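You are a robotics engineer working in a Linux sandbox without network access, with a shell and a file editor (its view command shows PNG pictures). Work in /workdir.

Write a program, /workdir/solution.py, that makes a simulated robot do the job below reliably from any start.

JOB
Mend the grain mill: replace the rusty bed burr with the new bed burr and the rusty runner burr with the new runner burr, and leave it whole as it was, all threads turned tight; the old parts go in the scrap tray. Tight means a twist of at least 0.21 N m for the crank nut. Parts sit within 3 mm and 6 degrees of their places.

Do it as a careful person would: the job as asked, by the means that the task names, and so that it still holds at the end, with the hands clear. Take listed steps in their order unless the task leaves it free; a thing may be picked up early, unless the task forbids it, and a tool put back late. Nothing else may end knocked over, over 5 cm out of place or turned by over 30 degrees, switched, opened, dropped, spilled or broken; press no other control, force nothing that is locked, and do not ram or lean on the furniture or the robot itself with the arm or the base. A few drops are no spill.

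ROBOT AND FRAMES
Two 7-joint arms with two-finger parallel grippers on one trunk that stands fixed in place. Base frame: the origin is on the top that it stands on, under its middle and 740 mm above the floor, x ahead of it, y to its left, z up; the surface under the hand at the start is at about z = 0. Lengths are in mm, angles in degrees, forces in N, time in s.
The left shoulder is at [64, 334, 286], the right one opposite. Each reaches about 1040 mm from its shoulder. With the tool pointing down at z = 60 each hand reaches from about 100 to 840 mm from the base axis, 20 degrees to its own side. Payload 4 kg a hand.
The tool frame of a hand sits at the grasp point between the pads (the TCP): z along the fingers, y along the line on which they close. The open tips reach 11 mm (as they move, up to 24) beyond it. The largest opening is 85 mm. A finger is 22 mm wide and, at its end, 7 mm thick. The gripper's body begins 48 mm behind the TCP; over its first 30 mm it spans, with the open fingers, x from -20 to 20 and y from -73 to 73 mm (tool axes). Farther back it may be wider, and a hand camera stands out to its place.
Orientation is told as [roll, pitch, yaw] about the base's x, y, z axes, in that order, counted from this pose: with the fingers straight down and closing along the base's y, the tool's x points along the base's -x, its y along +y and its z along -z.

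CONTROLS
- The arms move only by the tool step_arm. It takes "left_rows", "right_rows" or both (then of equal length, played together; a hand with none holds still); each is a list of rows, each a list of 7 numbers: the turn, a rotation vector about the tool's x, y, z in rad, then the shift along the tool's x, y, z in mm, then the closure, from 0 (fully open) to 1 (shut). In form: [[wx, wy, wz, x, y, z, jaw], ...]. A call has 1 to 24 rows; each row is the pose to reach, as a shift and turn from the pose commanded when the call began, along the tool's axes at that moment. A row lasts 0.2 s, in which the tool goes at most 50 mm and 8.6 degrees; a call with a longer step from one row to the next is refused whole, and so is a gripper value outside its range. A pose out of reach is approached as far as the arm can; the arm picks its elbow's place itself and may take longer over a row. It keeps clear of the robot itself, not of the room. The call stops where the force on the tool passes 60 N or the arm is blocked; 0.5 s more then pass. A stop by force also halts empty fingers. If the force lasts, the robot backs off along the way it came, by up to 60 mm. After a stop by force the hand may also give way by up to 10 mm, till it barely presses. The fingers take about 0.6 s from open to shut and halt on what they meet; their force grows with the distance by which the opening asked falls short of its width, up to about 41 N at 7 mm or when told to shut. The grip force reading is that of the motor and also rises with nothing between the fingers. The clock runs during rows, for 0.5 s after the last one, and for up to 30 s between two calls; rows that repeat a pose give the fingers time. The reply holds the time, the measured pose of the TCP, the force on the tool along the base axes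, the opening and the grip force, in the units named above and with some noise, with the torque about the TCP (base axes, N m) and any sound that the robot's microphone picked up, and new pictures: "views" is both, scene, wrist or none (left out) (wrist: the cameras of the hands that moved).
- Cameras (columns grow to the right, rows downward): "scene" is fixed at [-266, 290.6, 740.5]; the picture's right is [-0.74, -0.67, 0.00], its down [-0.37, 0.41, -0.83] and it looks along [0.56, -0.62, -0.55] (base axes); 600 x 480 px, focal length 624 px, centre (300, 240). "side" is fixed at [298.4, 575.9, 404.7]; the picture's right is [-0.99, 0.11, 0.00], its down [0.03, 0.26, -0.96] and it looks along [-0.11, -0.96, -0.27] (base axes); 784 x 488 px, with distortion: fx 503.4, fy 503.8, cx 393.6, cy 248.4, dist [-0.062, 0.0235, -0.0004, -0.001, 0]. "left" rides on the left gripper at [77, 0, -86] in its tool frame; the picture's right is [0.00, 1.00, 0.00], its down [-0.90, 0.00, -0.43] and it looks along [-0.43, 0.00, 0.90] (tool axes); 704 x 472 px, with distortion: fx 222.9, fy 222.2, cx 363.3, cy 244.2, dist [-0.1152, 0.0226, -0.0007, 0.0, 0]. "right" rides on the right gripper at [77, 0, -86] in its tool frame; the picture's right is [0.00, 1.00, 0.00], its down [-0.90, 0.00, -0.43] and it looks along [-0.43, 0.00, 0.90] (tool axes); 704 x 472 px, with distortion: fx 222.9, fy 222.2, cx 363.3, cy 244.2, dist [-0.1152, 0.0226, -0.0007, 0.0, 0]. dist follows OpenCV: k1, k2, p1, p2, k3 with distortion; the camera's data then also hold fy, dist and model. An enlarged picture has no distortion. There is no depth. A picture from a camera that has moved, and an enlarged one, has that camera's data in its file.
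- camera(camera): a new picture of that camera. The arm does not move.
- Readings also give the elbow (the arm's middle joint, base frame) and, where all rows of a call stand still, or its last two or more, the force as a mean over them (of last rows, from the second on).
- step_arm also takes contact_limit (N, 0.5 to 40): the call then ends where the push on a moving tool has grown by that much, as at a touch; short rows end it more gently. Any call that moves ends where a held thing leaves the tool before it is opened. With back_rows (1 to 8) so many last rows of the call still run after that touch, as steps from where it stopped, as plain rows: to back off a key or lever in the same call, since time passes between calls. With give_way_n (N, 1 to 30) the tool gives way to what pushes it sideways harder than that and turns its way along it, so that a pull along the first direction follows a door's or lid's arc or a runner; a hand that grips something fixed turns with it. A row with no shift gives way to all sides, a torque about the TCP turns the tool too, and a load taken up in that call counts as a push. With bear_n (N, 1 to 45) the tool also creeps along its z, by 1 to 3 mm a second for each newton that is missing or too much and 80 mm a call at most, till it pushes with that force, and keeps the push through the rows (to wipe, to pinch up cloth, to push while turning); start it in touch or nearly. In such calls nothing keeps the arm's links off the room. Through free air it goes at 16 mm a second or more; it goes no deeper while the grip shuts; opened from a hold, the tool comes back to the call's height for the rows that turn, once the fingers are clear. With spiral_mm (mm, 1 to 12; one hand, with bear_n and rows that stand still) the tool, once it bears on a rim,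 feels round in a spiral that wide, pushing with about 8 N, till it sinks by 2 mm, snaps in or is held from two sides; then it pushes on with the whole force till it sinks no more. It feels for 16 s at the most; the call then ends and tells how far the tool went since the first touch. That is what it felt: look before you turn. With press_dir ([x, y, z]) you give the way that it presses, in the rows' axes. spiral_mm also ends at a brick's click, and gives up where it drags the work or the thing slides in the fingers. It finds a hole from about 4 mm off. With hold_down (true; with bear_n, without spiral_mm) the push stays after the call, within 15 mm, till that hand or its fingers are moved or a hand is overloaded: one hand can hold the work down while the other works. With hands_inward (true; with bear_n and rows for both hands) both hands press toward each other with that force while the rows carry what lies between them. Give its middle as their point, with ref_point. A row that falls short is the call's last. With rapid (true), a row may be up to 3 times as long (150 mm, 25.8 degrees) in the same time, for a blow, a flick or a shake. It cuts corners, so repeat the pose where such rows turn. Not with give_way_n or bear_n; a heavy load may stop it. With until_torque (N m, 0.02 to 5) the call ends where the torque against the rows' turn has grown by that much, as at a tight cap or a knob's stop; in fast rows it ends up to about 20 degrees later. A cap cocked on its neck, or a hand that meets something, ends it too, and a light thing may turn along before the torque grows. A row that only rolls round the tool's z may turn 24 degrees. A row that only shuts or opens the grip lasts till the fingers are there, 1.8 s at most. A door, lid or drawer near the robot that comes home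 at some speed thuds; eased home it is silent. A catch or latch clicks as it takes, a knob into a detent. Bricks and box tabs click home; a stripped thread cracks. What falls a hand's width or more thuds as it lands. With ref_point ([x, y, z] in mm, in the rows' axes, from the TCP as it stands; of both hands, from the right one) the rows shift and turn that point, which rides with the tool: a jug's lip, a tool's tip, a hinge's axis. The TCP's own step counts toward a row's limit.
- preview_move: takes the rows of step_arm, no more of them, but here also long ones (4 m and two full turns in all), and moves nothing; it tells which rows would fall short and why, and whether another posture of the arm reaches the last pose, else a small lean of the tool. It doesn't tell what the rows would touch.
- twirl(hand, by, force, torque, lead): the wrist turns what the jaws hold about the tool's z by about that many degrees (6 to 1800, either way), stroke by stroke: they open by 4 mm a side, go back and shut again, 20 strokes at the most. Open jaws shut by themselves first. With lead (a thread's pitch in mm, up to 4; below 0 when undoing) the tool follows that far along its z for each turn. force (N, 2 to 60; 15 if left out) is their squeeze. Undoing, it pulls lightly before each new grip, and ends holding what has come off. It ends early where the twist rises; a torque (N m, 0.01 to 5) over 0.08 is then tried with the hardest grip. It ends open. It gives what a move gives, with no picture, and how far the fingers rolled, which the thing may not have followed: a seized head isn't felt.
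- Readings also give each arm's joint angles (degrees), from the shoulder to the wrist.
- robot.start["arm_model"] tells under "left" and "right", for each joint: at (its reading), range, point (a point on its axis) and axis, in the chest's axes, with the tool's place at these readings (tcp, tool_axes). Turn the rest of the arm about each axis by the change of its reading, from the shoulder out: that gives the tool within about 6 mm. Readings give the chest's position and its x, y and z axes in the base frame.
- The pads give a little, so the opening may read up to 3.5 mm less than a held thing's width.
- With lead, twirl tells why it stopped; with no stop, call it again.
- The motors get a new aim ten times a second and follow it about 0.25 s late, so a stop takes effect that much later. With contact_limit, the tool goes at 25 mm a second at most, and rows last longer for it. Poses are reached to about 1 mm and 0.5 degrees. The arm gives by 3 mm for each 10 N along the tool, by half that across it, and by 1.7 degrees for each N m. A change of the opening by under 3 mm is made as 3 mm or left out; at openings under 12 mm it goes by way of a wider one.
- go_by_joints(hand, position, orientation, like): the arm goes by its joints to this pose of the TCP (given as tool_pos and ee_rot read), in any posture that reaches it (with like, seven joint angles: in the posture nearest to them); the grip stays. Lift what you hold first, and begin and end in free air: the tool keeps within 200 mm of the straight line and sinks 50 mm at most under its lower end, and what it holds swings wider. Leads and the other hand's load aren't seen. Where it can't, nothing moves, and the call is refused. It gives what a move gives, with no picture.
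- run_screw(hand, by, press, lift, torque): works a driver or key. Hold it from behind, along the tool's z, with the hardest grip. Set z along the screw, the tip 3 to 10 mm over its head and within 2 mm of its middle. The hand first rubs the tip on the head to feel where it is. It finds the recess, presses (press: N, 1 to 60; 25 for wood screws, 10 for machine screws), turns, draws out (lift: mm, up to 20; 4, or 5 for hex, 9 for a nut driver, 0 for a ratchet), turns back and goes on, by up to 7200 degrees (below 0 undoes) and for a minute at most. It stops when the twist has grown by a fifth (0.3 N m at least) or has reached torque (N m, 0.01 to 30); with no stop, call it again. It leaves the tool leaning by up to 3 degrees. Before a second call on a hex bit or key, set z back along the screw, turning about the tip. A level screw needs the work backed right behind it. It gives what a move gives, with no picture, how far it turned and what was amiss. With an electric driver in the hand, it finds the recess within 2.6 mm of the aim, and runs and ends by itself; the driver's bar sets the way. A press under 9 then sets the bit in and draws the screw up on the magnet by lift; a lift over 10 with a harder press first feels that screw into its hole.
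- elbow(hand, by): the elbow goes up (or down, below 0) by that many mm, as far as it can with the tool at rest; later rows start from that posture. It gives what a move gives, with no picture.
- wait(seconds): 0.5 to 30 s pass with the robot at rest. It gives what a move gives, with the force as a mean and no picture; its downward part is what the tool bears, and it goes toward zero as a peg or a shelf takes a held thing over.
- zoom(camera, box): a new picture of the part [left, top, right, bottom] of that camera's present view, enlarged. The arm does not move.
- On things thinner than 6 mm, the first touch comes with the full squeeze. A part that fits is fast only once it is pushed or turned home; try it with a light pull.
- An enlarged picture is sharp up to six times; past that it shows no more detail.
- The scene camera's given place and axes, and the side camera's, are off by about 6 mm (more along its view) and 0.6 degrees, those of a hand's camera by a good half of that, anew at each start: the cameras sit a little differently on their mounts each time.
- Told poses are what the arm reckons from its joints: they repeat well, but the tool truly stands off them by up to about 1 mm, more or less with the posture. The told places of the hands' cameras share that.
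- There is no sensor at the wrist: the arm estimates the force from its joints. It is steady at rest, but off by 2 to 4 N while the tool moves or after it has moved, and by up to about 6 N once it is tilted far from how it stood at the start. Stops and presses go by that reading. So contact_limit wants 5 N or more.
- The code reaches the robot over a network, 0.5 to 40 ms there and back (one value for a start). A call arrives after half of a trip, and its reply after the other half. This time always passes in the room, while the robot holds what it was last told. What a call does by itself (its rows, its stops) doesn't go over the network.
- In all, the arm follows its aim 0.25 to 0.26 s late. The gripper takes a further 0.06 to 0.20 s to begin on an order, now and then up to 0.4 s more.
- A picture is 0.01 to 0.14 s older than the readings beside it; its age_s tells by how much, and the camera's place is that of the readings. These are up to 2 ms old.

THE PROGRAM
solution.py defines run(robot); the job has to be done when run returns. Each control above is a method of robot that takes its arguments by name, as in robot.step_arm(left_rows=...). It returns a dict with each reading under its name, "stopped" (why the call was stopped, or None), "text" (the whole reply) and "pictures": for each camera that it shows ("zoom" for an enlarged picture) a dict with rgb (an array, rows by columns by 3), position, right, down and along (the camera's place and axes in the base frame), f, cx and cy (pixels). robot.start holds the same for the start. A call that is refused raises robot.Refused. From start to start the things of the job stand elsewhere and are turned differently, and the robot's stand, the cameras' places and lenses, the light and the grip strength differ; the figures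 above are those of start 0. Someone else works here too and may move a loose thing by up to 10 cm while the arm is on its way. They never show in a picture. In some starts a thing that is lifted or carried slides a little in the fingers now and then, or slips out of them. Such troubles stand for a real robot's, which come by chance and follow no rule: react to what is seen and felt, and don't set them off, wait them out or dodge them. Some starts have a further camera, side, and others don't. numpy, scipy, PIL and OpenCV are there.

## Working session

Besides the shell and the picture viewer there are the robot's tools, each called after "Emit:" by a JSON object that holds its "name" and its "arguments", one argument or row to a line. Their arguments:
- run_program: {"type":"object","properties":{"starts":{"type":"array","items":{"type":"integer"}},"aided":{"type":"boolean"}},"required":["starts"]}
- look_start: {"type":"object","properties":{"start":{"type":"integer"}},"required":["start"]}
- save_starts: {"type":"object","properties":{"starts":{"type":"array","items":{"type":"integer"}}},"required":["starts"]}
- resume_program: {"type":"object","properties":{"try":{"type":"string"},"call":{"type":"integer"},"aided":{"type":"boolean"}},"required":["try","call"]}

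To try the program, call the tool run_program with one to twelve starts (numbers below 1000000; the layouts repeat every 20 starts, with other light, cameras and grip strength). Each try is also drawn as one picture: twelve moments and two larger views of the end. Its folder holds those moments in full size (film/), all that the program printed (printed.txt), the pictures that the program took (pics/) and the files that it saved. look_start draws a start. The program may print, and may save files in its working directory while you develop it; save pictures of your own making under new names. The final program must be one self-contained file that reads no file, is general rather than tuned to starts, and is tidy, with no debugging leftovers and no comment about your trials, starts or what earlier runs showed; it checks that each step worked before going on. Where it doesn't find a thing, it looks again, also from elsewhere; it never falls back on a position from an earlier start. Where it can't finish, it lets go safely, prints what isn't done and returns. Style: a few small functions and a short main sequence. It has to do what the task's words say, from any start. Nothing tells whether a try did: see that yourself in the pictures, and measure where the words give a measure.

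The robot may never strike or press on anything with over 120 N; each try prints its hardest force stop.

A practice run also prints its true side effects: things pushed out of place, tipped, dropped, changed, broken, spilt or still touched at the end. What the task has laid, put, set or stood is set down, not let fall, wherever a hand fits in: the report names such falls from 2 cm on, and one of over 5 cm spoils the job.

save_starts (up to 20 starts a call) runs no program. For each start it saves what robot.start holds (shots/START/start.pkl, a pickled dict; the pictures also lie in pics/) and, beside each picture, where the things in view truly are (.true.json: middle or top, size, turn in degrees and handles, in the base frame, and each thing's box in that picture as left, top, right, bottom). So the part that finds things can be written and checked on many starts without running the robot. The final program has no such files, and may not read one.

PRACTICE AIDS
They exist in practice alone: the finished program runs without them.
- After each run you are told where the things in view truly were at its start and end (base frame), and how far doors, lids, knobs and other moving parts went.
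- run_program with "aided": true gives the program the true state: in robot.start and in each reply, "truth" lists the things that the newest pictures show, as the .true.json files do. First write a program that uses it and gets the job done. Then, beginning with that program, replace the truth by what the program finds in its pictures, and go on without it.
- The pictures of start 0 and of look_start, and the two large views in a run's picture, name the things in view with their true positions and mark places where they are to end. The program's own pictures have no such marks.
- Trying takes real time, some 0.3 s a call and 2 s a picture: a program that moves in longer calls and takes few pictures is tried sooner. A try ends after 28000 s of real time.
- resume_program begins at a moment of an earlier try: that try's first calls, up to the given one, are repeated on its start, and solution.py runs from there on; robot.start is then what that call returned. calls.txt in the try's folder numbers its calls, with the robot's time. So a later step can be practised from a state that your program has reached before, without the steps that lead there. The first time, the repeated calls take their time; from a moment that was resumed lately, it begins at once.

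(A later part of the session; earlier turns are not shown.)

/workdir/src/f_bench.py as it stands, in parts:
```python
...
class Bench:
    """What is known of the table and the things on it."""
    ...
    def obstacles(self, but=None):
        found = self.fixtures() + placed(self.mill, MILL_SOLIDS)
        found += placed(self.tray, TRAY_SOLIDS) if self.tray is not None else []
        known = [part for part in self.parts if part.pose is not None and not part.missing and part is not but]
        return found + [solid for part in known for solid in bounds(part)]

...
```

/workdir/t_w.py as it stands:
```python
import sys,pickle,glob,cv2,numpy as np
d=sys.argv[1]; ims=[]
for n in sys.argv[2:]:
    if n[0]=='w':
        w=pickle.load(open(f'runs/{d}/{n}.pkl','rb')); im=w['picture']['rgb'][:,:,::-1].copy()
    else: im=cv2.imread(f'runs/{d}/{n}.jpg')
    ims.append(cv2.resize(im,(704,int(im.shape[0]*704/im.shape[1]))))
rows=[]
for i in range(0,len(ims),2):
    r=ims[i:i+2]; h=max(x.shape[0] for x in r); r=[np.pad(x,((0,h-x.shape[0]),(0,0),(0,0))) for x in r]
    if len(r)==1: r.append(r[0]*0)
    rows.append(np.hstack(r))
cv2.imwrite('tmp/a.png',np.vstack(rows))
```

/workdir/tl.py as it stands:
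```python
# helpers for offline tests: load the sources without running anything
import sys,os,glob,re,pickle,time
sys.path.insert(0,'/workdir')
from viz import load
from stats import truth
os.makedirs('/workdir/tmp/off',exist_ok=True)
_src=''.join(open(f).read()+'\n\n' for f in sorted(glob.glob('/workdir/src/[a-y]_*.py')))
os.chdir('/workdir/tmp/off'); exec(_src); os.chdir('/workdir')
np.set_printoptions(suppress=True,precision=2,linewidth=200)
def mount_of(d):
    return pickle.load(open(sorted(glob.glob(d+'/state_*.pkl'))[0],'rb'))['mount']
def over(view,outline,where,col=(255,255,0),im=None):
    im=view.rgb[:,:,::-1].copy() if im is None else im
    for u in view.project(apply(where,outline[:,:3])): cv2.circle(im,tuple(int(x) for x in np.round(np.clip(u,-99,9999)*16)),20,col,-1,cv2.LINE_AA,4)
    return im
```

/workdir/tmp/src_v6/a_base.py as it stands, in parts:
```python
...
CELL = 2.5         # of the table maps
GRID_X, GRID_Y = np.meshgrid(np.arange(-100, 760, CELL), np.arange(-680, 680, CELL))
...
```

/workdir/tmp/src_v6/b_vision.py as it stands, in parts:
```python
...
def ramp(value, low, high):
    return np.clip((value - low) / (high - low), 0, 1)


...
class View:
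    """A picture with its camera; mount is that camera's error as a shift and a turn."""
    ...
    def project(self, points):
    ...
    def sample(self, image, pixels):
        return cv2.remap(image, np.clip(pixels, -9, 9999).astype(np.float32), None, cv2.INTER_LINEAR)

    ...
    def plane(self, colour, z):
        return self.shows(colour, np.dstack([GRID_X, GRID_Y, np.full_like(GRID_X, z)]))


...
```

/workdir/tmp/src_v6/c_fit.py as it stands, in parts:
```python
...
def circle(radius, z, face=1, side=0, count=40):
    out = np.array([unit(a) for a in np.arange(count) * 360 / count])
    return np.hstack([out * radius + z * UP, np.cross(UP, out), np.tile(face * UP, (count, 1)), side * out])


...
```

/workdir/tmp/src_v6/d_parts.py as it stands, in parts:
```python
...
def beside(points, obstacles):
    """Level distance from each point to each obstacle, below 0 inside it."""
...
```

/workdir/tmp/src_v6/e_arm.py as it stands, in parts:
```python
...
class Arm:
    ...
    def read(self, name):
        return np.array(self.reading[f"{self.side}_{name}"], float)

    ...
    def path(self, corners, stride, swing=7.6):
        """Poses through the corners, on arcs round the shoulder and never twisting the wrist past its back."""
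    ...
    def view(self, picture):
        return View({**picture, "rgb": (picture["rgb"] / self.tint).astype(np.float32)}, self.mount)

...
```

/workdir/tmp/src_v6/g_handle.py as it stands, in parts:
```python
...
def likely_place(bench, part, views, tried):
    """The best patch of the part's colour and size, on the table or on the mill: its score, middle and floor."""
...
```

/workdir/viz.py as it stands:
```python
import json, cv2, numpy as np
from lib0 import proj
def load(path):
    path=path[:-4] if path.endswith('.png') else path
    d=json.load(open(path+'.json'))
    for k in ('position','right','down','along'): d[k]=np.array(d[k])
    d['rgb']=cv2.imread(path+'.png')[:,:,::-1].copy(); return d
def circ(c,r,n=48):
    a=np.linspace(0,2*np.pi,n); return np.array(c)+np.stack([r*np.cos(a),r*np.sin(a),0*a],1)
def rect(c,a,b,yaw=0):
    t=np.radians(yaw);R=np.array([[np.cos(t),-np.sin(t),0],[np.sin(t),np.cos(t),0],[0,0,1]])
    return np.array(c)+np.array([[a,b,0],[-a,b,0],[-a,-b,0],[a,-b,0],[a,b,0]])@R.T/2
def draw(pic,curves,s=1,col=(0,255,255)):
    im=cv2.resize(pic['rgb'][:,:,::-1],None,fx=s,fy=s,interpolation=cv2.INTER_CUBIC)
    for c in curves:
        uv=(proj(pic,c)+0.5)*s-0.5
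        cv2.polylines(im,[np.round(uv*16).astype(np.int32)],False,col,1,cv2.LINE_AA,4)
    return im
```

```bash
cd /workdir && cat tmp/h_drop2.py; cat t_mc.py; cat t_fail4.py; cat t_fail3.py
```

```text
LAYOUTS={0: [190.0, -180.0, 305.0, -182.0], 1: [290.0, -130.0, 157.0, 74.0], 2: [240.0, -180.0, 104.0, -111.0], 3: [340.0, 70.0, 152.0, 208.0], 4: [190.0, -130.0, 9.0, -130.0], 5: [190.0, -180.0, 214.0, -25.0], 6: [140.0, -80.0, 43.0, -205.0], 7: [240.0, -130.0, 209.0, 154.0], 8: [140.0, -30.0, 69.0, 142.0], 9: [240.0, -80.0, 156.0, 249.0], 10: [240.0, -180.0, 301.0, -46.0], 11: [340.0, 70.0, 163.0, 293.0], 12: [290.0, -130.0, 154.0, 90.0], 13: [190.0, -80.0, 106.0, 87.0], 14: [240.0, -30.0, 249.0, 198.0], 15: [240.0, -130.0, 238.0, 116.0], 16: [340.0, 70.0, 180.0, 225.0], 17: [240.0, -130.0, 207.0, 81.0], 18: [290.0, -130.0, 174.0, 11.0], 19: [340.0, -30.0, 282.0, 278.0]}
import random, traceback
TIME_LIMIT = 1000.0
_F = dict(rows=None, armed=None); _rng = random.Random(0)
def TNAME(part): return {"hopper": "mill hopper", "crank": "mill crank"}.get(part.name, part.name)
_lift, _step, _search = lift_clear, Arm.step, search
def lift_clear(bench, arm):
    if _F["armed"] is arm.part:
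        where = arm.tool @ arm.hold
        seated = bench.on_spindle(where)
        _F["rows"] = (_rng.randint(1, 8) + int(max(TIP_Z - where[2, 3], 0) / 20)) if seated else _rng.randint(6, 26); _F["armed"] = None
    _lift(bench, arm)
def step(self, rows, **options):
    if self.part and _F["rows"] is not None:
        n = _F["rows"]; _F["rows"] -= len(rows)
        if n < len(rows):
            _F["rows"] = None; rows = [list(r) for r in rows[:n + 3]]
            for r in rows[n:]: r[6] = max(1 - (self.width + 14) / 85, 0)
            LOG("DROP", self.part.name, "row", n)
    elif not self.part: _F["rows"] = None
    return _step(self, rows, **options)
Arm.step = step
def off_truth(part):
    t = _TRUTH.get(TNAME(part))
    middle = apply(part.pose, np.array([41.0 * (part.name == "crank"), 0, part.height / 2]))
    lean = lean_of(part.pose); dl = abs(lean - t["tilt"])
    if len(part.handles) == 2 and "new bed" not in part.name and "runner" not in part.name: dl = min(dl, abs(180 - lean - t["tilt"]))
    return np.linalg.norm(middle - t["centre"]), dl
def search(bench, part):
    LOGPIC(bench.left, bench.left.robot.camera(camera="scene"))
    try: _search(bench, part)
    except Hopeless as e: LOG("SEARCH", e)
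    t = _TRUTH.get(TNAME(part))
    if not part.missing:
        LOG("FOUND" if max(off_truth(part)) < 8 else "WRONG", part.name, "err %.1f lean err %.1f" % off_truth(part), P(part.pose), t); return
    LOG("NOTFOUND", part.name, P(part.pose), t)
    if t["centre"][2] > -20:
        c = np.array(t["centre"], float)
        if part.name == "crank": c -= 41 * unit(t["yaw"])
        examine(bench, part, c + [_rng.uniform(-6, 6) for _ in range(3)], 0 if c[2] < 70 else PLATE_Z if c[2] < 150 else 160)
        if not part.missing and max(off_truth(part)) < 8:
            LOG("FOUND with help", part.name, "err %.1f lean err %.1f" % off_truth(part)); return
    part.missing = True; bench.others.append((*t["centre"][:2], 0, 0, 60, t["centre"][2] + 45, 0))
    raise Hopeless("lost " + part.name)
def tumble(bench, part):
    if getattr(part, "tumbled", False): return
    arm = bench.left; handle = part.handles[2 if part is bench.crank else 0]
    if not take(bench, arm, part, handle, (45, 54), free_places(bench, arm, part, UPRIGHT, 3)):
        fetch(bench, part); raise Failed("fetched first")
    spot = free_spots(bench, arm, part, 70, 0)[0]; az, r = arm.polar(pose(spot))[:2]
    tilt = -65 if len(part.handles) == 2 else _rng.choice([-30, -50, -65])
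    tools = np.array([arm.from_polar(az, r, 170, turn, tilt) for turn in range(-100, 101, 10)])
    tool = tools[np.minimum(arm.reach(tools), clearance(pose(-60 * UP) @ tools, hand_balls(85), bench.obstacles(part))).argmax()]
    travel(bench, arm, tool)
    b = hand_balls(85); low = (apply(arm.tool, b[:, :3])[:, 2] - b[:, 3]).min()
    arm.rise(-min(part.underside(arm.tool @ arm.hold) - 25, low - 15))
    part.tumbled = True; LOG("TUMBLE", part.name, P(arm.tool @ arm.hold)); arm.opening = 85.0; arm.grip(85)
def shove(bench, part):
    if getattr(part, "shoved", False):
        part.shoved = False; return
    part.shoved = True; nudge(bench, part)
def run(robot):
    b = bench = Bench(Arm(robot, "left"), Arm(robot, "right"))
    persist(bench, survey)
    me = np.r_[b.mill[:2, 3], b.new_bed.pose[:2, 3]]; K = min(LAYOUTS, key=lambda k: np.linalg.norm(me - LAYOUTS[k])); _rng.seed(K + 100); LOG("LAYOUT", K)
    job = [(take_off, b.nut), (take_off, b.crank), (take_off, b.hopper), (scrap, b.old_runner), (scrap, b.old_bed),
           (mount, b.new_bed), (mount, b.new_runner), (mount, b.hopper), (mount, b.crank), (fasten, b.nut)]
    T = lambda p: (tumble, p); O = lambda p: (take_off, p); S = lambda p: (shove, p)
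    steps = {6: [S(b.new_bed), S(b.new_runner), T(b.new_runner), S(b.new_runner), O(b.new_runner), O(b.nut), S(b.nut), T(b.nut), S(b.nut), O(b.nut)],
             13: [S(b.new_bed), O(b.nut), O(b.crank), S(b.crank), T(b.crank), S(b.crank), O(b.crank), O(b.hopper), S(b.hopper), T(b.hopper), S(b.hopper), O(b.hopper)]}.get(K, job)
    drops = {0: (0, 1, 2, 3, 4), 2: (0, 1, 2, 3, 4), 7: (1, 3, 4, 5, 6), 10: (5, 6, 7, 8, 9), 14: (5, 6, 7, 8, 9), 16: (0, 1, 3, 4, 8), 18: (2, 5, 7, 8, 9),
             1: (1, 3, 4, 6), 8: (0, 1, 2, 8), 11: (3, 4, 5, 6)}.get(K, ())
    for k, (action, part) in enumerate(steps):
        STAGE(bench, action, part); _F["armed"] = part if k in drops else None
        try:
            persist(bench, action, part); print("ok", action.__name__, part.name, bench.left.reading["t"])
        except (Hopeless, robot.Refused) as e:
            print("FAILED", action.__name__, part.name, e); LOG("FAILED", action.__name__, part.name, e)
            give_up(bench); t = _TRUTH.get(TNAME(part)) or dict(centre=part.pose[:3, 3])
            if "time" in str(e) or action in (mount, fasten) or np.hypot(*(t["centre"][:2] - b.mill[:2, 3])) < 50: break
        except Exception:
            print(traceback.format_exc()); LOG(traceback.format_exc()); break
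        bench.left.refused.clear()
    EXTRA(bench.left)
# Monte Carlo of planning after a drop: python3 t_mc.py seed count [kinds]
import sys,copy,random
src=open('t_mock.py').read(); src=src[:src.index('for K in [int')]
src=src.replace("if W[2,3]<floor: s.state[x]=shifted(T,(floor-W[2,3])*UP)","if arm.part.underside(W)<floor: s.state[x]=shifted(T,(floor-arm.part.underside(W))*UP)")
exec(src)
def examine(bench,part,point,floor):
    park(bench,bench.right); R=shifted(part.pose,-part.pose[:3,3]); R=rest(part,R); part.pose=shifted(R,part.pose[:3,3]*[1,1,0]-part.underside(R)*UP); part.missing=False; return True
search=lambda b,p:examine(b,p,None,0)
rng=random.Random(int(sys.argv[1]))
KINDS={'runner112':('new_runner',dict(pitch=111)),'oldrunner':('old_runner',dict(pitch=111)),'hopper93':('hopper',dict(pitch=93)),'hopper103':('hopper',dict(pitch=103)),'crank82':('crank',None),'crank163':('crank',dict(pitch=-17,roll=180)),'nut90':('nut',dict(pitch=90)),'nut180':('nut',dict(pitch=180)),'bed180':('new_bed',dict(pitch=180)),
 'bed0':('new_bed',{}),'nut0':('nut',{}),'crank0':('crank',{}),'hopper0':('hopper',{}),'runner0':('new_runner',{})}
def rest(part,R):
    h=ConvexHull(part.shell); n=h.equations[:,:3]; c=h.points[h.simplices]; n=n[np.linalg.norm(np.cross(c[:,1]-c[:,0],c[:,2]-c[:,0]),axis=1)>(700 if part.name=='crank' else 0)]; k=(R[:3,:3]@n.T)[2].argmin(); a=R[:3,:3]@n[k]; ax=np.cross(a,-UP); M=np.eye(4)
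    if np.linalg.norm(ax)>1e-6: M[:3,:3]=Rotation.from_rotvec(ax/np.linalg.norm(ax)*np.arccos(-a[2])).as_matrix()
    return M@R
for it in range(int(sys.argv[2])):
  for kind in sys.argv[3:] or KINDS:
    K=rng.randrange(20); _LOG=open('mc%s.txt'%sys.argv[1],'w'); r=Mock(K); b=Bench(Arm(r,'left'),Arm(r,'right')); survey(b); name,ang=KINDS[kind]; part=getattr(b,name)
    order=[b.nut,b.crank,b.hopper]; late=part in (b.new_bed,b.new_runner,b.old_runner) or rng.random()<.5 or ang=={}
    for p in order:
        if p is part and not late: break
        p.pose=pose([0,0,0]); p.missing=True; p.pose=rng.choice(free_places(b,b.left,p)); p.missing=False
    if late:
        b.old_runner.pose=b.tray@pose([-40,0,2]); b.old_bed.pose=b.tray@pose([40,0,2]) if part is not b.old_runner else b.old_bed.pose
        for p in [b.new_bed,b.new_runner,b.hopper,b.crank,b.nut]:
            if p is part or part is b.old_runner: break
            p.pose=b.seat(p)
    a=part.pose[:3,3]*[1,1,0]; m=b.mill[:3,3]; part.missing=True
    while True:
        R=pose([0,0,0],rng.uniform(0,360))@rest(part,pose([0,0,0],**(ang if ang is not None else dict(roll=rng.choice([-82,82])))))@pose([0,0,0],rng.uniform(0,360)*(part is not b.crank))
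        q=a+(m-a)*rng.random()+np.array([rng.gauss(0,70),rng.gauss(0,70),0]); W=shifted(R,q-part.underside(R)*UP)
        if beside(np.vstack([part.hull(W),apply(W,part.core)]),b.obstacles(part)).min()>1 and q[0]>-40: break
    part.pose,part.missing=W,False; near=beside(part.hull(W),b.obstacles(part)).min(); t=time.time(); r.t=11; first=[p.pose.copy() for p in b.parts]
    action=scrap if part is b.old_runner else take_off if not late else (lambda b,p:pick_up(b,p,seats(b,p)))
    try: persist(b,action,part); res='ok'
    except (Failed,Hopeless) as e: res='FAIL '+str(e)
    _LOG.close(); L=open('mc%s.txt'%sys.argv[1]).read().split('\n'); pl=[(l.split(),n.split()) for l,n in zip(L,L[1:]) if l.startswith('plan')]
    print(kind,'K',K,P(W),'mill',np.round(m[:2]),'near %.0f'%near,res,'|',' '.join('%s%s'%('R' if 'right' in w else '',n[1][:2] if n and n[0]=='try' else '-') for w,n in pl),'| far %.0f'%max([np.hypot(float(l.split()[3][1:])-m[0],float(l.split()[4])-m[1]) for l in L if l.startswith('set down')],default=0),'| room',min([float(l.split()[2]) for l in L if l.startswith('travel')],default=99),'reach',round(r.minroom),'%.0fs'%(time.time()-t),flush=True)
    if res!='ok': pickle.dump((b.mill,b.tray,b.others,first,name,K,late),open('fail_%s_%s_%d.pkl'%(kind,sys.argv[1],it),'wb'))
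# replay a failed MC case from its first state
import sys
src=open('t_mc.py').read(); a=src.index('for it in range'); sys.argv=[sys.argv[0],'99']+sys.argv[1:]
exec(src[:a])
for f in sys.argv[2:]:
    mill,tray,others,poses,name,K,late,*bare=pickle.load(open(f,'rb')); _LOG=sys.stdout; r=Mock(K); b=Bench(Arm(r,'left'),Arm(r,'right')); survey(b); r.t=11
    for p,w in zip(b.parts,poses): p.pose=w
    if bare: b.mill,b.tray,b.others,b.bare=mill,tray,others,bare[0]
    part=getattr(b,name); print('==',f,K,P(part.pose),'mill',mill[:2,3])
    action=scrap if part is b.old_runner else take_off if not late else (lambda b,p:pick_up(b,p,seats(b,p)))
    try: persist(b,action,part); print('ok')
    except (Failed,Hopeless) as e: print('FAIL',e)
import sys
src=open('t_mock.py').read(); src=src[:src.index('for K in [int')]
exec(src)
for f in sys.argv[1:]:
    mill,tray,others,poses,name,K,late,*bare=pickle.load(open(f,'rb')); r=Mock(K); b=Bench(Arm(r,'left'),Arm(r,'right')); survey(b)
    for p,w in zip(b.parts,poses): p.pose=w
    if bare: b.mill,b.tray,b.others,b.bare=mill,tray,others,bare[0]
    part=getattr(b,name); print('==',f,K,P(part.pose),'mill',mill[:2,3])
    for arm in (b.left,b.right):
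      for h in part.handles:
        T=part.pose@h.grips(); balls=hand_balls(h.width+16); floor=part.underside(part.pose)
        low=(T[:,2,:3]@balls[:,:3].T+T[:,2,3:]-balls[:,3]).min(1)-floor; ok=(low>.3)&(abs(T[:,2,1])<.42); T=T[ok]
        if not len(T): print('  ',arm.side,h.width,'none above floor'); continue
        reach=np.minimum(arm.reach(T),arm.reach(pose(110*UP)@T)); O=b.obstacles(part); room=clearance(T,balls,O); k=np.minimum(reach,room).argmax()
        pts=apply(T[k],balls[:,:3]); d=np.maximum(beside(pts,O)-balls[:,3:4],pts[:,2:]-balls[:,4:]-np.array(O)[:,5]); i,j=np.unravel_index(d.argmin(),d.shape)
        print('  ',arm.side,h.width,'n',len(T),'fine',((reach>3)&(room>3)).sum(),'best reach %.0f room %.1f'%(reach[k],room[k]),np.round(arm.polar(T[k])[3:]),'ball',balls[i,:4],'obst',np.round(O[j]),'max room %.0f'%room.max())
```

```bash
cd /workdir && cat > t_sdata.py <<'EOF'
# group the saved search pictures into searches, with truth
exec(open('tl.py').read())
def TN(n): return {"hopper": "mill hopper", "crank": "mill crank"}.get(n, n)
S=[]
for d in sorted(glob.glob('runs/01[36]_*')):
    prev=None
    for f in sorted(glob.glob(d+'/w*.pkl'),key=lambda f:int(f.split('/w')[-1][:-4])):
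        w=pickle.load(open(f,'rb')); t=w['truth'].get(TN(w['name'])); n=int(f.split('/w')[-1][:-4])
        key=(w['name'],tuple(np.round(np.array(t['centre'])/15)))
        if key!=prev: S.append(dict(dir=d,name=w['name'],files=[],truth=t,keys=list(w)))
        S[-1]['files'].append(f); prev=key
pickle.dump(S,open('tmp/searches.pkl','wb'))
for i,s in enumerate(S): print(i,s['dir'][5:],s['name'],len(s['files']),s['files'][0].split('/')[-1],np.round(s['truth']['centre']),round(s['truth']['tilt']),len(s['keys']))
EOF
python3 t_sdata.py
```

```text
0 013_start101 new runner burr 34 w046.pkl [388. 142.  19.] 112 8
1 013_start103 crank nut 4 w086.pkl [ -554. -1564.  -732.] 0 8
2 013_start103 crank 2 w145.pkl [169.  -8.  20.] 0 8
3 013_start103 hopper 2 w175.pkl [ 86. -46.  37.] 93 8
4 013_start103 rusty runner burr 2 w232.pkl [448. -39.  20.] 109 8
5 013_start103 rusty bed burr 2 w267.pkl [346. -41.   6.] 180 8
6 013_start103 new bed burr 2 w341.pkl [173. 143.   6.] 0 8
7 013_start104 new bed burr 2 w178.pkl [  11. -133.    6.] 0 8
8 013_start104 new runner burr 2 w228.pkl [222. -21.  34.] 0 8
9 013_start104 hopper 2 w276.pkl [428. 183.  39.] 0 8
10 013_start104 hopper 2 w306.pkl [350. 221.  39.] 0 8
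11 013_start105 crank 2 w105.pkl [387.  19.  20.] 60 8
12 013_start105 crank 2 w140.pkl [525. 259.  15.] 82 8
13 013_start105 rusty runner burr 2 w208.pkl [ 196. -310.   34.] 0 8
14 013_start105 new bed burr 2 w277.pkl [213. -25.   6.] 0 8
15 013_start105 hopper 2 w350.pkl [199. -44.  39.] 0 8
16 013_start106 new bed burr 2 w065.pkl [500. 341.   6.] 0 8
17 013_start106 new runner burr 30 w134.pkl [ 234. -192.   34.] 0 8
18 013_start108 new bed burr 2 w046.pkl [145.  98.   6.] 0 8
19 013_start108 new runner burr 22 w101.pkl [453. 181.  19.] 112 8
20 013_start109 hopper 2 w125.pkl [184.  40.  39.] 0 8
21 013_start109 rusty bed burr 2 w174.pkl [ 286. -221.    6.] 0 8
22 013_start109 new bed burr 2 w263.pkl [624. 374.   6.] 0 8
23 013_start109 new runner burr 2 w360.pkl [243. 129.  34.] 0 8
24 013_start109 new runner burr 12 w390.pkl [258.  39.  19.] 112 8
25 013_start111 new bed burr 2 w064.pkl [620. 278.   6.] 0 8
26 013_start111 crank 2 w180.pkl [340.  29. 182.] 0 8
27 013_start112 hopper 2 w219.pkl [257. 191.  37.] 103 8
28 013_start112 hopper 2 w267.pkl [536. 187.  39.] 0 8
29 013_start112 crank 4 w308.pkl [241.  13.  15.] 82 8
30 013_start112 crank nut 2 w389.pkl [ 192. -132.    8.] 0 8
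31 013_start115 crank nut 2 w110.pkl [488. 103.  15.] 90 8
32 013_start115 crank nut 2 w139.pkl [474.  95.   8.] 0 8
33 013_start115 crank 2 w169.pkl [561. 116.  55.] 82 8
34 013_start115 crank 2 w293.pkl [562. 345.  20.] 0 8
35 013_start115 crank 2 w326.pkl [383. 197.  15.] 82 8
36 013_start115 hopper 2 w430.pkl [309. 254.  37.] 93 8
37 013_start117 crank nut 4 w087.pkl [ -416. -1779.  -732.] 0 8
38 013_start117 crank 2 w141.pkl [410. -97.   8.] 163 8
39 013_start117 hopper 2 w181.pkl [282. 100.  39.] 0 8
40 013_start117 rusty runner burr 2 w211.pkl [ 307. -390.   38.] 0 8
41 013_start117 rusty bed burr 2 w241.pkl [ 240. -130.   98.] 0 8
42 013_start119 new bed burr 2 w177.pkl [422. 244.   6.] 0 8
43 013_start119 new runner burr 2 w229.pkl [129. 161.  19.] 112 8
44 016_start120 crank nut 2 w088.pkl [ 190. -180.  189.] 0 8
45 016_start120 crank 2 w141.pkl [309.  70.  20.] 0 8
46 016_start120 hopper 2 w171.pkl [178. 131.  37.] 93 8
47 016_start120 rusty runner burr 2 w228.pkl [ 34. -79.  34.] 0 8
48 016_start120 rusty runner burr 2 w623.pkl [256.   5.  34.] 0 8
49 016_start121 crank 6 w107.pkl [60. 25. 15.] 82 8
50 016_start121 rusty runner burr 2 w215.pkl [ 430. -252.   34.] 0 8
51 016_start121 rusty bed burr 2 w265.pkl [ 298. -307.   20.] 30 8
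52 016_start121 new runner burr 11 w370.pkl [449. -34.  19.] 112 8
53 016_start122 crank nut 2 w087.pkl [ 240. -180.  189.] 0 8
54 016_start122 crank 6 w132.pkl [ 370. -154.   20.] 0 8
55 016_start122 hopper 4 w210.pkl [ 240. -180.  120.] 0 8
56 016_start122 rusty runner burr 2 w280.pkl [439. -90.  19.] 112 8
57 016_start122 rusty bed burr 2 w315.pkl [ 248. -233.   89.] 9 8
58 016_start122 crank 2 w476.pkl [238.  71.  15.] 82 8
59 016_start126 new bed burr 2 w036.pkl [  81. -220.    6.] 0 8
60 016_start126 new runner burr 2 w058.pkl [ 276. -182.   34.] 0 8
61 016_start126 new runner burr 2 w249.pkl [236.  94.  34.] 0 8
62 016_start126 crank nut 2 w338.pkl [ 267. -203.    8.] 0 8
63 016_start126 crank nut 2 w526.pkl [ 232. -217.   15.] 90 8
64 016_start127 crank 4 w109.pkl [ 211. -353.   15.] 128 8
65 016_start127 rusty runner burr 8 w233.pkl [ 307. -501.   23.] 112 8
66 016_start127 rusty bed burr 2 w425.pkl [ 234. -229.   13.] 165 8
67 016_start127 new bed burr 2 w491.pkl [313. -38.  16.] 160 8
68 016_start128 crank nut 2 w087.pkl [ 11. -65.  15.] 90 8
69 016_start128 crank 6 w120.pkl [140. -74. 176.] 18 8
70 016_start130 new bed burr 2 w198.pkl [186.   2.   6.] 180 8
71 016_start130 new bed burr 10 w240.pkl [274.  23.  29.] 90 8
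72 016_start131 rusty runner burr 4 w138.pkl [ 404. -281.   24.] 109 8
73 016_start131 rusty bed burr 2 w247.pkl [ 397. -189.   10.] 180 8
74 016_start131 new bed burr 2 w276.pkl [583. 262.   6.] 0 8
75 016_start131 new runner burr 2 w331.pkl [298. 218.  34.] 0 8
76 016_start133 new bed burr 2 w033.pkl [149.  94.   6.] 0 8
77 016_start133 crank 2 w139.pkl [501. 406.  20.] 0 8
78 016_start133 crank 2 w191.pkl [531. 434.  13.] 90 8
79 016_start133 crank 2 w214.pkl [513. 419.  15.] 82 8
80 016_start133 hopper 2 w282.pkl [469. 348.  39.] 0 8
81 016_start133 hopper 2 w309.pkl [460. 403.  39.] 0 8
82 016_start133 hopper 2 w482.pkl [468. 347.  39.] 0 8
83 016_start134 new bed burr 2 w180.pkl [249. 198.   6.] 0 8
84 016_start134 hopper 4 w344.pkl [468.  71.  37.] 93 8
85 016_start136 crank nut 12 w086.pkl [44. 42.  8.] 180 8
86 016_start136 crank 2 w226.pkl [143.  -3.  15.] 82 8
87 016_start136 rusty runner burr 12 w302.pkl [218. 118.  19.] 112 8
88 016_start138 hopper 2 w126.pkl [ 290. -130.  120.] 0 8
89 016_start138 new bed burr 2 w221.pkl [251.  44.  10.] 172 8
90 016_start138 hopper 2 w348.pkl [  32. -232.   37.] 103 8
91 016_start138 crank 2 w468.pkl [ 191. -253.   13.] 90 8
```

```bash
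cd /workdir && cat > t_like.py <<'EOF'
# rank of the true place among the candidates of likely_place
import sys
exec(open('tl.py').read())
if len(sys.argv)>1 and sys.argv[1].endswith('.py'): exec(open(sys.argv.pop(1)).read())
S=pickle.load(open('tmp/searches.pkl','rb'))
class A: pass
def setup(s,n):
    W=[pickle.load(open(f,'rb')) for f in s['files'][:n]]; w=W[0]
    b=Bench(None,None); b.mill,b.tray,b.others=w['mill'],w['tray'],w['others']
    st=[f for f in glob.glob(s['dir']+'/state_*.pkl')]; st=min(st,key=os.path.getmtime); b.bare=pickle.load(open(st,'rb'))['bare']
    for p,(q,m) in zip(b.parts,w['parts']): p.pose,p.missing=q,m
    part=[p for p in b.parts if p.name==s['name']][0]
    views=[]
    for w in W:
        v=View({**w['picture'],'rgb':w['picture']['rgb'].astype(np.float32)},w['mount']); v.rgb=v.rgb[:288]; views.append(v)
    return b,part,views
def true_middle(s,part):
    c=np.array(s['truth']['centre'],float)
    return c
sel=[int(a) for a in sys.argv[1:]] or range(len(S))
for i in sel:
    s=S[i]
    if s['truth']['centre'][2]<-20: continue
    b,part,views=setup(s,12); c=true_middle(s,part); tried=[]; out=[]; ok=False
    for n in range(2,len(views)+1,2):
        for _ in range(2):
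            score,place,floor=likely_place(b,part,views[:n],tried)
            if score<globals().get('LOW',.3): out.append('(%.2f)'%score); break
            d=np.linalg.norm((place-c)[:2]); ok=d<(55 if part.name=='crank' else 32) and abs(place[2]-c[2])<45
            out.append(('*%.2f'%score) if ok else '%.2f@%d,%d,%d'%(score,*place)); tried.append(place)
            if ok: break
        if ok: break
        out.append('|')
    print(i,s['dir'][5:].replace('_start',' '),s['name'],np.round(c).astype(int),round(s['truth']['tilt']),' '.join(out),'' if ok else 'MISSED',flush=True)
EOF
python3 - <<'EOF'
import pickle
w=pickle.load(open('/workdir/runs/016_start121/w107.pkl','rb'));print({k:(v if k!='rgb' else v.shape) for k,v in w['picture'].items()})
EOF
python3 -c "
exec(open('tl.py').read())
w=pickle.load(open('/workdir/runs/016_start121/w107.pkl','rb'));p=w['picture']
l=np.array([12.,0,12])-[77,0,-86]; print(l@[-.9,0,-.43]/(l@[-.43,0,.9])*p['f']+p['cy'])
"
time python3 t_like.py > tmp/like0.txt; grep -v '[0-9] \*0.[0-9]* *$' tmp/like0.txt | cut -c1-260; grep -c . tmp/like0.txt
```

```text
{'position': array([330.5,  54.6, 336. ]), 'right': array([-0.3305, -0.9438, -0.0012]), 'down': array([-0.8541,  0.2986,  0.426 ]), 'along': array([-0.4016,  0.1418, -0.9047]), 'f': 222.9, 'cx': 363.3, 'cy': 244.2, 'fy': 222.2, 'dist': array([-0.1152,  0.0226, -0.0007,  0.    ,  0.    ]), 'model': 'radial', 'age_s': 0.031, 'rgb': (472, 704, 3)}
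275.59598794662077
16 013 106 new bed burr [500 341   6] 0 0.85@467,407,11 0.35@487,430,11 | MISSED
17 013 106 new runner burr [ 234 -192   34] 0 0.67@270,200,11 0.55@247,95,11 | 0.75@325,475,11 0.66@297,487,11 | 0.85@470,402,11 0.70@60,-110,11 | 0.80@-45,-57,11 0.79@457,-332,11 | 0.87@-77,67,11 0.75@207,-137,171 | 1.00@342,500,11 0.87@57,-417,11 | MISSED
26 013 111 crank [340  29 182] 0 0.84@402,292,11 0.53@387,352,11 | MISSED
27 013 112 hopper [257 191  37] 103 0.57@272,-80,124 0.54@242,-87,124 | MISSED
34 013 115 crank [562 345  20] 0 (0.28) | MISSED
41 013 117 rusty bed burr [ 240 -130   98] 0 0.65@322,-100,92 0.37@280,-77,171 | MISSED
52 016 121 new runner burr [449 -34  19] 112 0.52@312,-100,171 0.52@227,-195,171 | 0.75@285,-387,11 0.67@362,-167,11 | 0.62@-2,492,11 0.61@375,-345,11 | 0.75@430,127,11 0.65@492,287,11 | 0.72@285,-417,11 0.69@337,-185,11 | MISSED
64 016 127 crank [ 211 -353   15] 128 0.80@212,-62,11 0.72@242,-60,11 | *0.84 
69 016 128 crank [140 -74 176] 18 0.59@70,142,11 0.52@207,-52,11 | 0.80@80,-15,171 0.77@167,5,92 | 0.78@162,-12,171 0.76@147,-405,11 | MISSED
71 016 130 new bed burr [274  23  29] 90 (0.28) | 0.47@447,365,11 0.45@87,382,11 | 0.68@390,95,11 0.67@7,465,11 | 0.69@710,200,11 0.67@435,337,11 | 0.73@327,-452,11 0.73@330,-400,11 | MISSED
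72 016 131 rusty runner burr [ 404 -281   24] 109 (0.26) | *0.58 
83 016 134 new bed burr [249 198   6] 0 0.85@187,105,11 0.49@250,-35,171 | MISSED
85 016 136 crank nut [44 42  8] 180 (0.11) | *0.77 
87 016 136 rusty runner burr [218 118  19] 112 0.31@335,-20,92 (0.24) | *0.36 
88 016 138 hopper [ 290 -130  120] 0 0.57@240,-142,124 0.54@265,-160,124 | MISSED
90
real	2m59.033s
user	2m42.946s
sys	0m19.916s
```

```bash
cd /workdir && grep '@.*\*0.[0-9]* *$' tmp/like0.txt | cut -c1-200; grep -v '@\|(' tmp/like0.txt | awk '{print $NF}' | tr -d '*' | sort | tr '\n' ' '; python3 t_w.py 016_start121 w370 w371 2>/dev/null; ls runs/016_start121/w3*; ls runs/016_start130/w*; ls runs/016_start128/w*
```

```text
49 016 121 crank [60 25 15] 82 0.71@287,-107,171 0.70@282,-42,92 | 0.74@347,-172,92 *0.64 
55 016 122 hopper [ 240 -180  120] 0 0.69@232,-137,124 *0.64 
64 016 127 crank [ 211 -353   15] 128 0.80@212,-62,11 0.72@242,-60,11 | *0.84 
65 016 127 rusty runner burr [ 307 -501   23] 112 0.39@190,-182,11 (0.29) | 0.37@270,-105,171 *0.36 
84 016 134 hopper [468  71  37] 93 0.60@217,15,124 0.59@305,0,43 | 0.81@182,2,124 *0.78 
87 016 136 rusty runner burr [218 118  19] 112 0.31@335,-20,92 (0.24) | *0.36 
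90 016 138 hopper [  32 -232   37] 103 0.57@272,-72,124 *0.50 
0.34 0.39 0.41 0.42 0.42 0.43 0.44 0.52 0.58 0.67 0.70 0.70 0.70 0.71 0.73 0.73 0.74 0.75 0.75 0.75 0.76 0.76 0.76 0.77 0.77 0.77 0.77 0.78 0.79 0.79 0.79 0.80 0.80 0.80 0.81 0.81 0.81 0.81 0.81 0.82 0.82 0.83 0.83 0.84 0.84 0.84 0.85 0.85 0.85 0.85 0.85 0.85 0.85 0.85 0.86 0.87 0.88 0.88 0.88 0.89 0.89 0.90 0.91 0.91 0.92 0.93 0.94 0.96 0.96 0.97 runs/016_start121/w370.pkl
runs/016_start121/w373.pkl
runs/016_start121/w394.pkl
runs/016_start121/w397.pkl
runs/016_start130/w198.pkl
runs/016_start130/w201.pkl
runs/016_start130/w240.pkl
runs/016_start130/w243.pkl
runs/016_start130/w246.pkl
runs/016_start130/w249.pkl
runs/016_start130/w308.pkl
runs/016_start130/w311.pkl
runs/016_start130/w342.pkl
runs/016_start130/w345.pkl
runs/016_start130/w368.pkl
runs/016_start130/w371.pkl
runs/016_start128/w087.pkl
runs/016_start128/w091.pkl
runs/016_start128/w120.pkl
runs/016_start128/w123.pkl
runs/016_start128/w144.pkl
runs/016_start128/w147.pkl
runs/016_start128/w169.pkl
runs/016_start128/w172.pkl
```

```bash
cd /workdir && python3 t_w.py 016_start121 w370 w373 w394 w397; grep -n "likely\|examined\|MISHAP\|FOUND\|DROP" runs/016_start121/log.txt | tail -22 | cut -c1-170
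```

```text
570:MISHAP the new runner burr slipped in the fingers
582:likely new runner burr 0.56 [ 310. -102.  171.] TRUE (449.0 -34.0 -15.0 y-22 l112)
596:examined new runner burr 0.12 [ 310. -102.  171.] (321.6 -124.1 191.1 y87.6 l110.6) middle [ 353. -124.  179.] {'name': 'new runner burr', 'centre': [449.0, -34.0, 19
597:likely new runner burr 0.52 [ 228. -195.  171.] TRUE (449.0 -34.0 -15.0 y-22 l112)
611:examined new runner burr 0.14 [ 228. -195.  171.] (240.8 -151.8 188.9 y0.8 l90.8) middle [ 241. -186.  188.] {'name': 'new runner burr', 'centre': [449.0, -34.0, 19.0
620:likely new runner burr 0.75 [ 285. -388.   11.] TRUE (449.0 -34.0 -15.0 y-22 l112)
634:examined new runner burr 0.24 [ 285. -388.   11.] (287.2 -392.3 29.0 y-179.6 l91.1) middle [ 286. -358.   28.] {'name': 'new runner burr', 'centre': [449.0, -34.0, 19
635:likely new runner burr 0.73 [ 352. -165.   11.] TRUE (449.0 -34.0 -15.0 y-22 l112)
650:examined new runner burr 0.10 [ 352. -165.   11.] (306.8 -160.5 31.1 y64.3 l109.3) middle [ 339. -162.   20.] {'name': 'new runner burr', 'centre': [449.0, -34.0, 19.
659:likely new runner burr 0.68 [  5. 440.  11.] TRUE (449.0 -34.0 -15.0 y-22 l112)
674:examined new runner burr 0.09 [  5. 440.  11.] (22.8 448.5 51.2 y-83.4 l94.2) middle [ 57. 450.  49.] {'name': 'new runner burr', 'centre': [449.0, -34.0, 19.0], 'siz
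675:likely new runner burr 0.63 [ 18. 412.  11.] TRUE (449.0 -34.0 -15.0 y-22 l112)
693:examined new runner burr 0.13 [ 18. 412.  11.] (14.7 370.2 30.0 y78.0 l109.8) middle [ 47. 369.  18.] {'name': 'new runner burr', 'centre': [449.0, -34.0, 19.0], 'siz
702:likely new runner burr 0.75 [430. 128.  11.] TRUE (449.0 -34.0 -15.0 y-22 l112)
717:examined new runner burr 0.14 [430. 128.  11.] (417.2 139.2 0.0 y-45.5 l0.0) middle [417. 139.  34.] {'name': 'new runner burr', 'centre': [449.0, -34.0, 19.0], 'size
718:likely new runner burr 0.66 [492. 288.  11.] TRUE (449.0 -34.0 -15.0 y-22 l112)
732:examined new runner burr 0.11 [492. 288.  11.] (455.2 341.6 29.8 y-39.2 l113.2) middle [441. 314.  16.] {'name': 'new runner burr', 'centre': [449.0, -34.0, 19.0], 's
742:likely new runner burr 0.72 [ 285. -418.   11.] TRUE (449.0 -34.0 -15.0 y-22 l112)
756:examined new runner burr 0.19 [ 285. -418.   11.] (280.9 -406.4 31.1 y160.2 l110.6) middle [ 313. -406.   19.] {'name': 'new runner burr', 'centre': [449.0, -34.0, 19
757:likely new runner burr 0.69 [ 355. -195.   11.] TRUE (449.0 -34.0 -15.0 y-22 l112)
771:examined new runner burr 0.10 [ 355. -195.   11.] (359.6 -205.0 31.3 y-161.8 l98.5) middle [ 359. -171.   26.] {'name': 'new runner burr', 'centre': [449.0, -34.0, 19
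779:NOTFOUND new runner burr (313.9 -24.4 162.6 y-15.6 l0.0) {'name': 'new runner burr', 'centre': [449.0, -34.0, 19.0], 'size': [58.0, 58.0, 68.0], 'yaw': -22.0, 'tilt':
```

View /workdir/tmp/a.png

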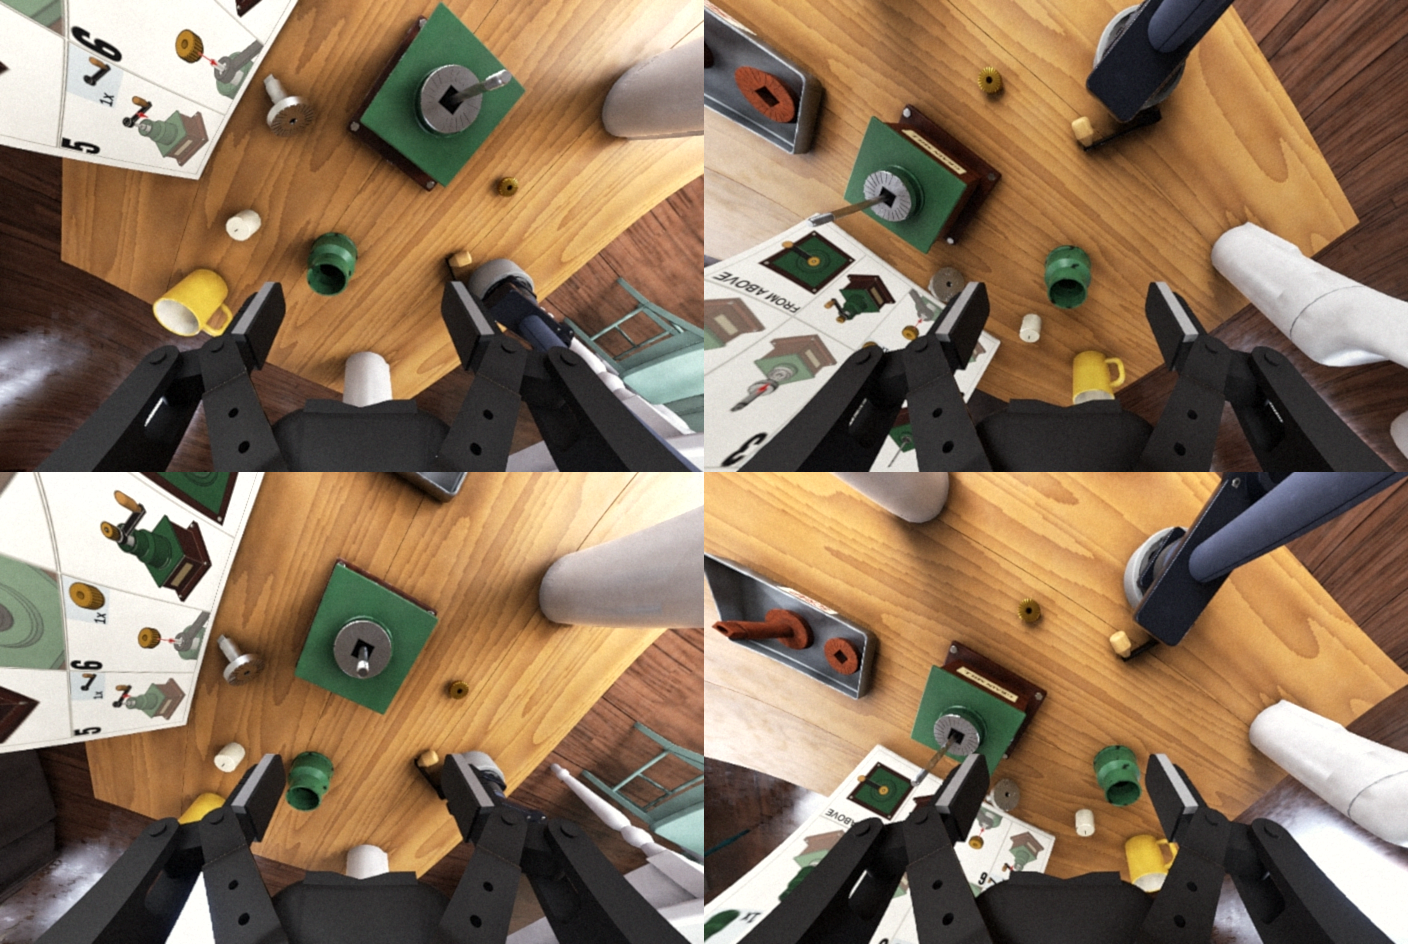

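```bash
cd /workdir && cat > t_like2.py <<'EOF'
# maps for a masked search
import sys
src=open('t_like.py').read(); exec(src[:src.index('sel=[')])
def heights_of(bench):
    solids=bench.obstacles(); cells=np.dstack([GRID_X,GRID_Y])
    return ((beside(cells,solids)<5)*np.array(solids,np.float32)[:,5]).max(2)
def at(grid,points):
    return cv2.remap(grid,((points[...,:2]-[GRID_X.min(),GRID_Y.min()])/CELL).astype(np.float32),None,cv2.INTER_NEAREST)
def seen_of(view,H,z):
    cells=np.dstack([GRID_X,GRID_Y,np.full_like(GRID_X,z)]); seen=view.sample(np.ones(view.rgb.shape[:2],np.float32),view.project(cells))
    for level in np.arange(0,view.position[2]-40,10):
        seen*=at(H,cells+(view.position-cells)*(level-z)/(view.position[2]-z))<=level
    return seen
def odd_of(view,kind):
    L=np.log(view.rgb+12)
    if kind==0:
        M=np.log(cv2.medianBlur(np.clip(view.rgb,0,255).astype(np.uint8),51)+12.0); return ramp(abs(L-M).max(2),.2,.5).astype(np.float32)
    if kind==1:
        M=np.log(cv2.medianBlur(np.clip(view.rgb,0,255).astype(np.uint8),51)+12.0); D=L-M; return ramp(cv2.blur(D[...,2]-D[...,0],(3,3)),.1,.35).astype(np.float32)
    if kind==2:
        G=cv2.GaussianBlur(L,(0,0),1); k=np.ones((7,7)); return ramp((cv2.dilate(G,k)-cv2.erode(G,k)).max(2),.25,.55)
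ims=[]
for i in [int(a) for a in sys.argv[1:]]:
    s=S[i]; b,part,views=setup(s,2); H=heights_of(b); c=np.array(s['truth']['centre']); z=15.
    cells=np.dstack([GRID_X,GRID_Y,np.full_like(GRID_X,z)]); seen=[seen_of(v,H,z) for v in views]
    row=[v.sample(v.rgb,v.project(cells))[:,:,::-1]*(.4+.6*m[...,None]) for v,m in zip(views,seen)]
    maps=[[v.plane(part.colour,z) for v in views]]+[[v.sample(odd_of(v,k),v.project(cells)) for v in views] for k in range(3)]
    for m in maps: row.append(np.dstack([255*sum(a*q for a,q in zip(m,seen))/(sum(seen)+.3)*b.bare.astype(float).clip(.5,1)]*3))
    i0,j0=int((c[1]+680)/CELL),int((c[0]+100)/CELL)
    row=[cv2.circle(r.astype(np.uint8).copy(),(j0,i0),22,(0,0,255),1) for r in row]
    ims.append(np.hstack([np.pad(r,((110,110),(110,110),(0,0)))[i0:i0+220,j0:j0+220] for r in row]))
cv2.imwrite('tmp/a.png',np.vstack(ims))
EOF
python3 t_like2.py 0 19 24 43 52 71
```

```text
(no output)
```

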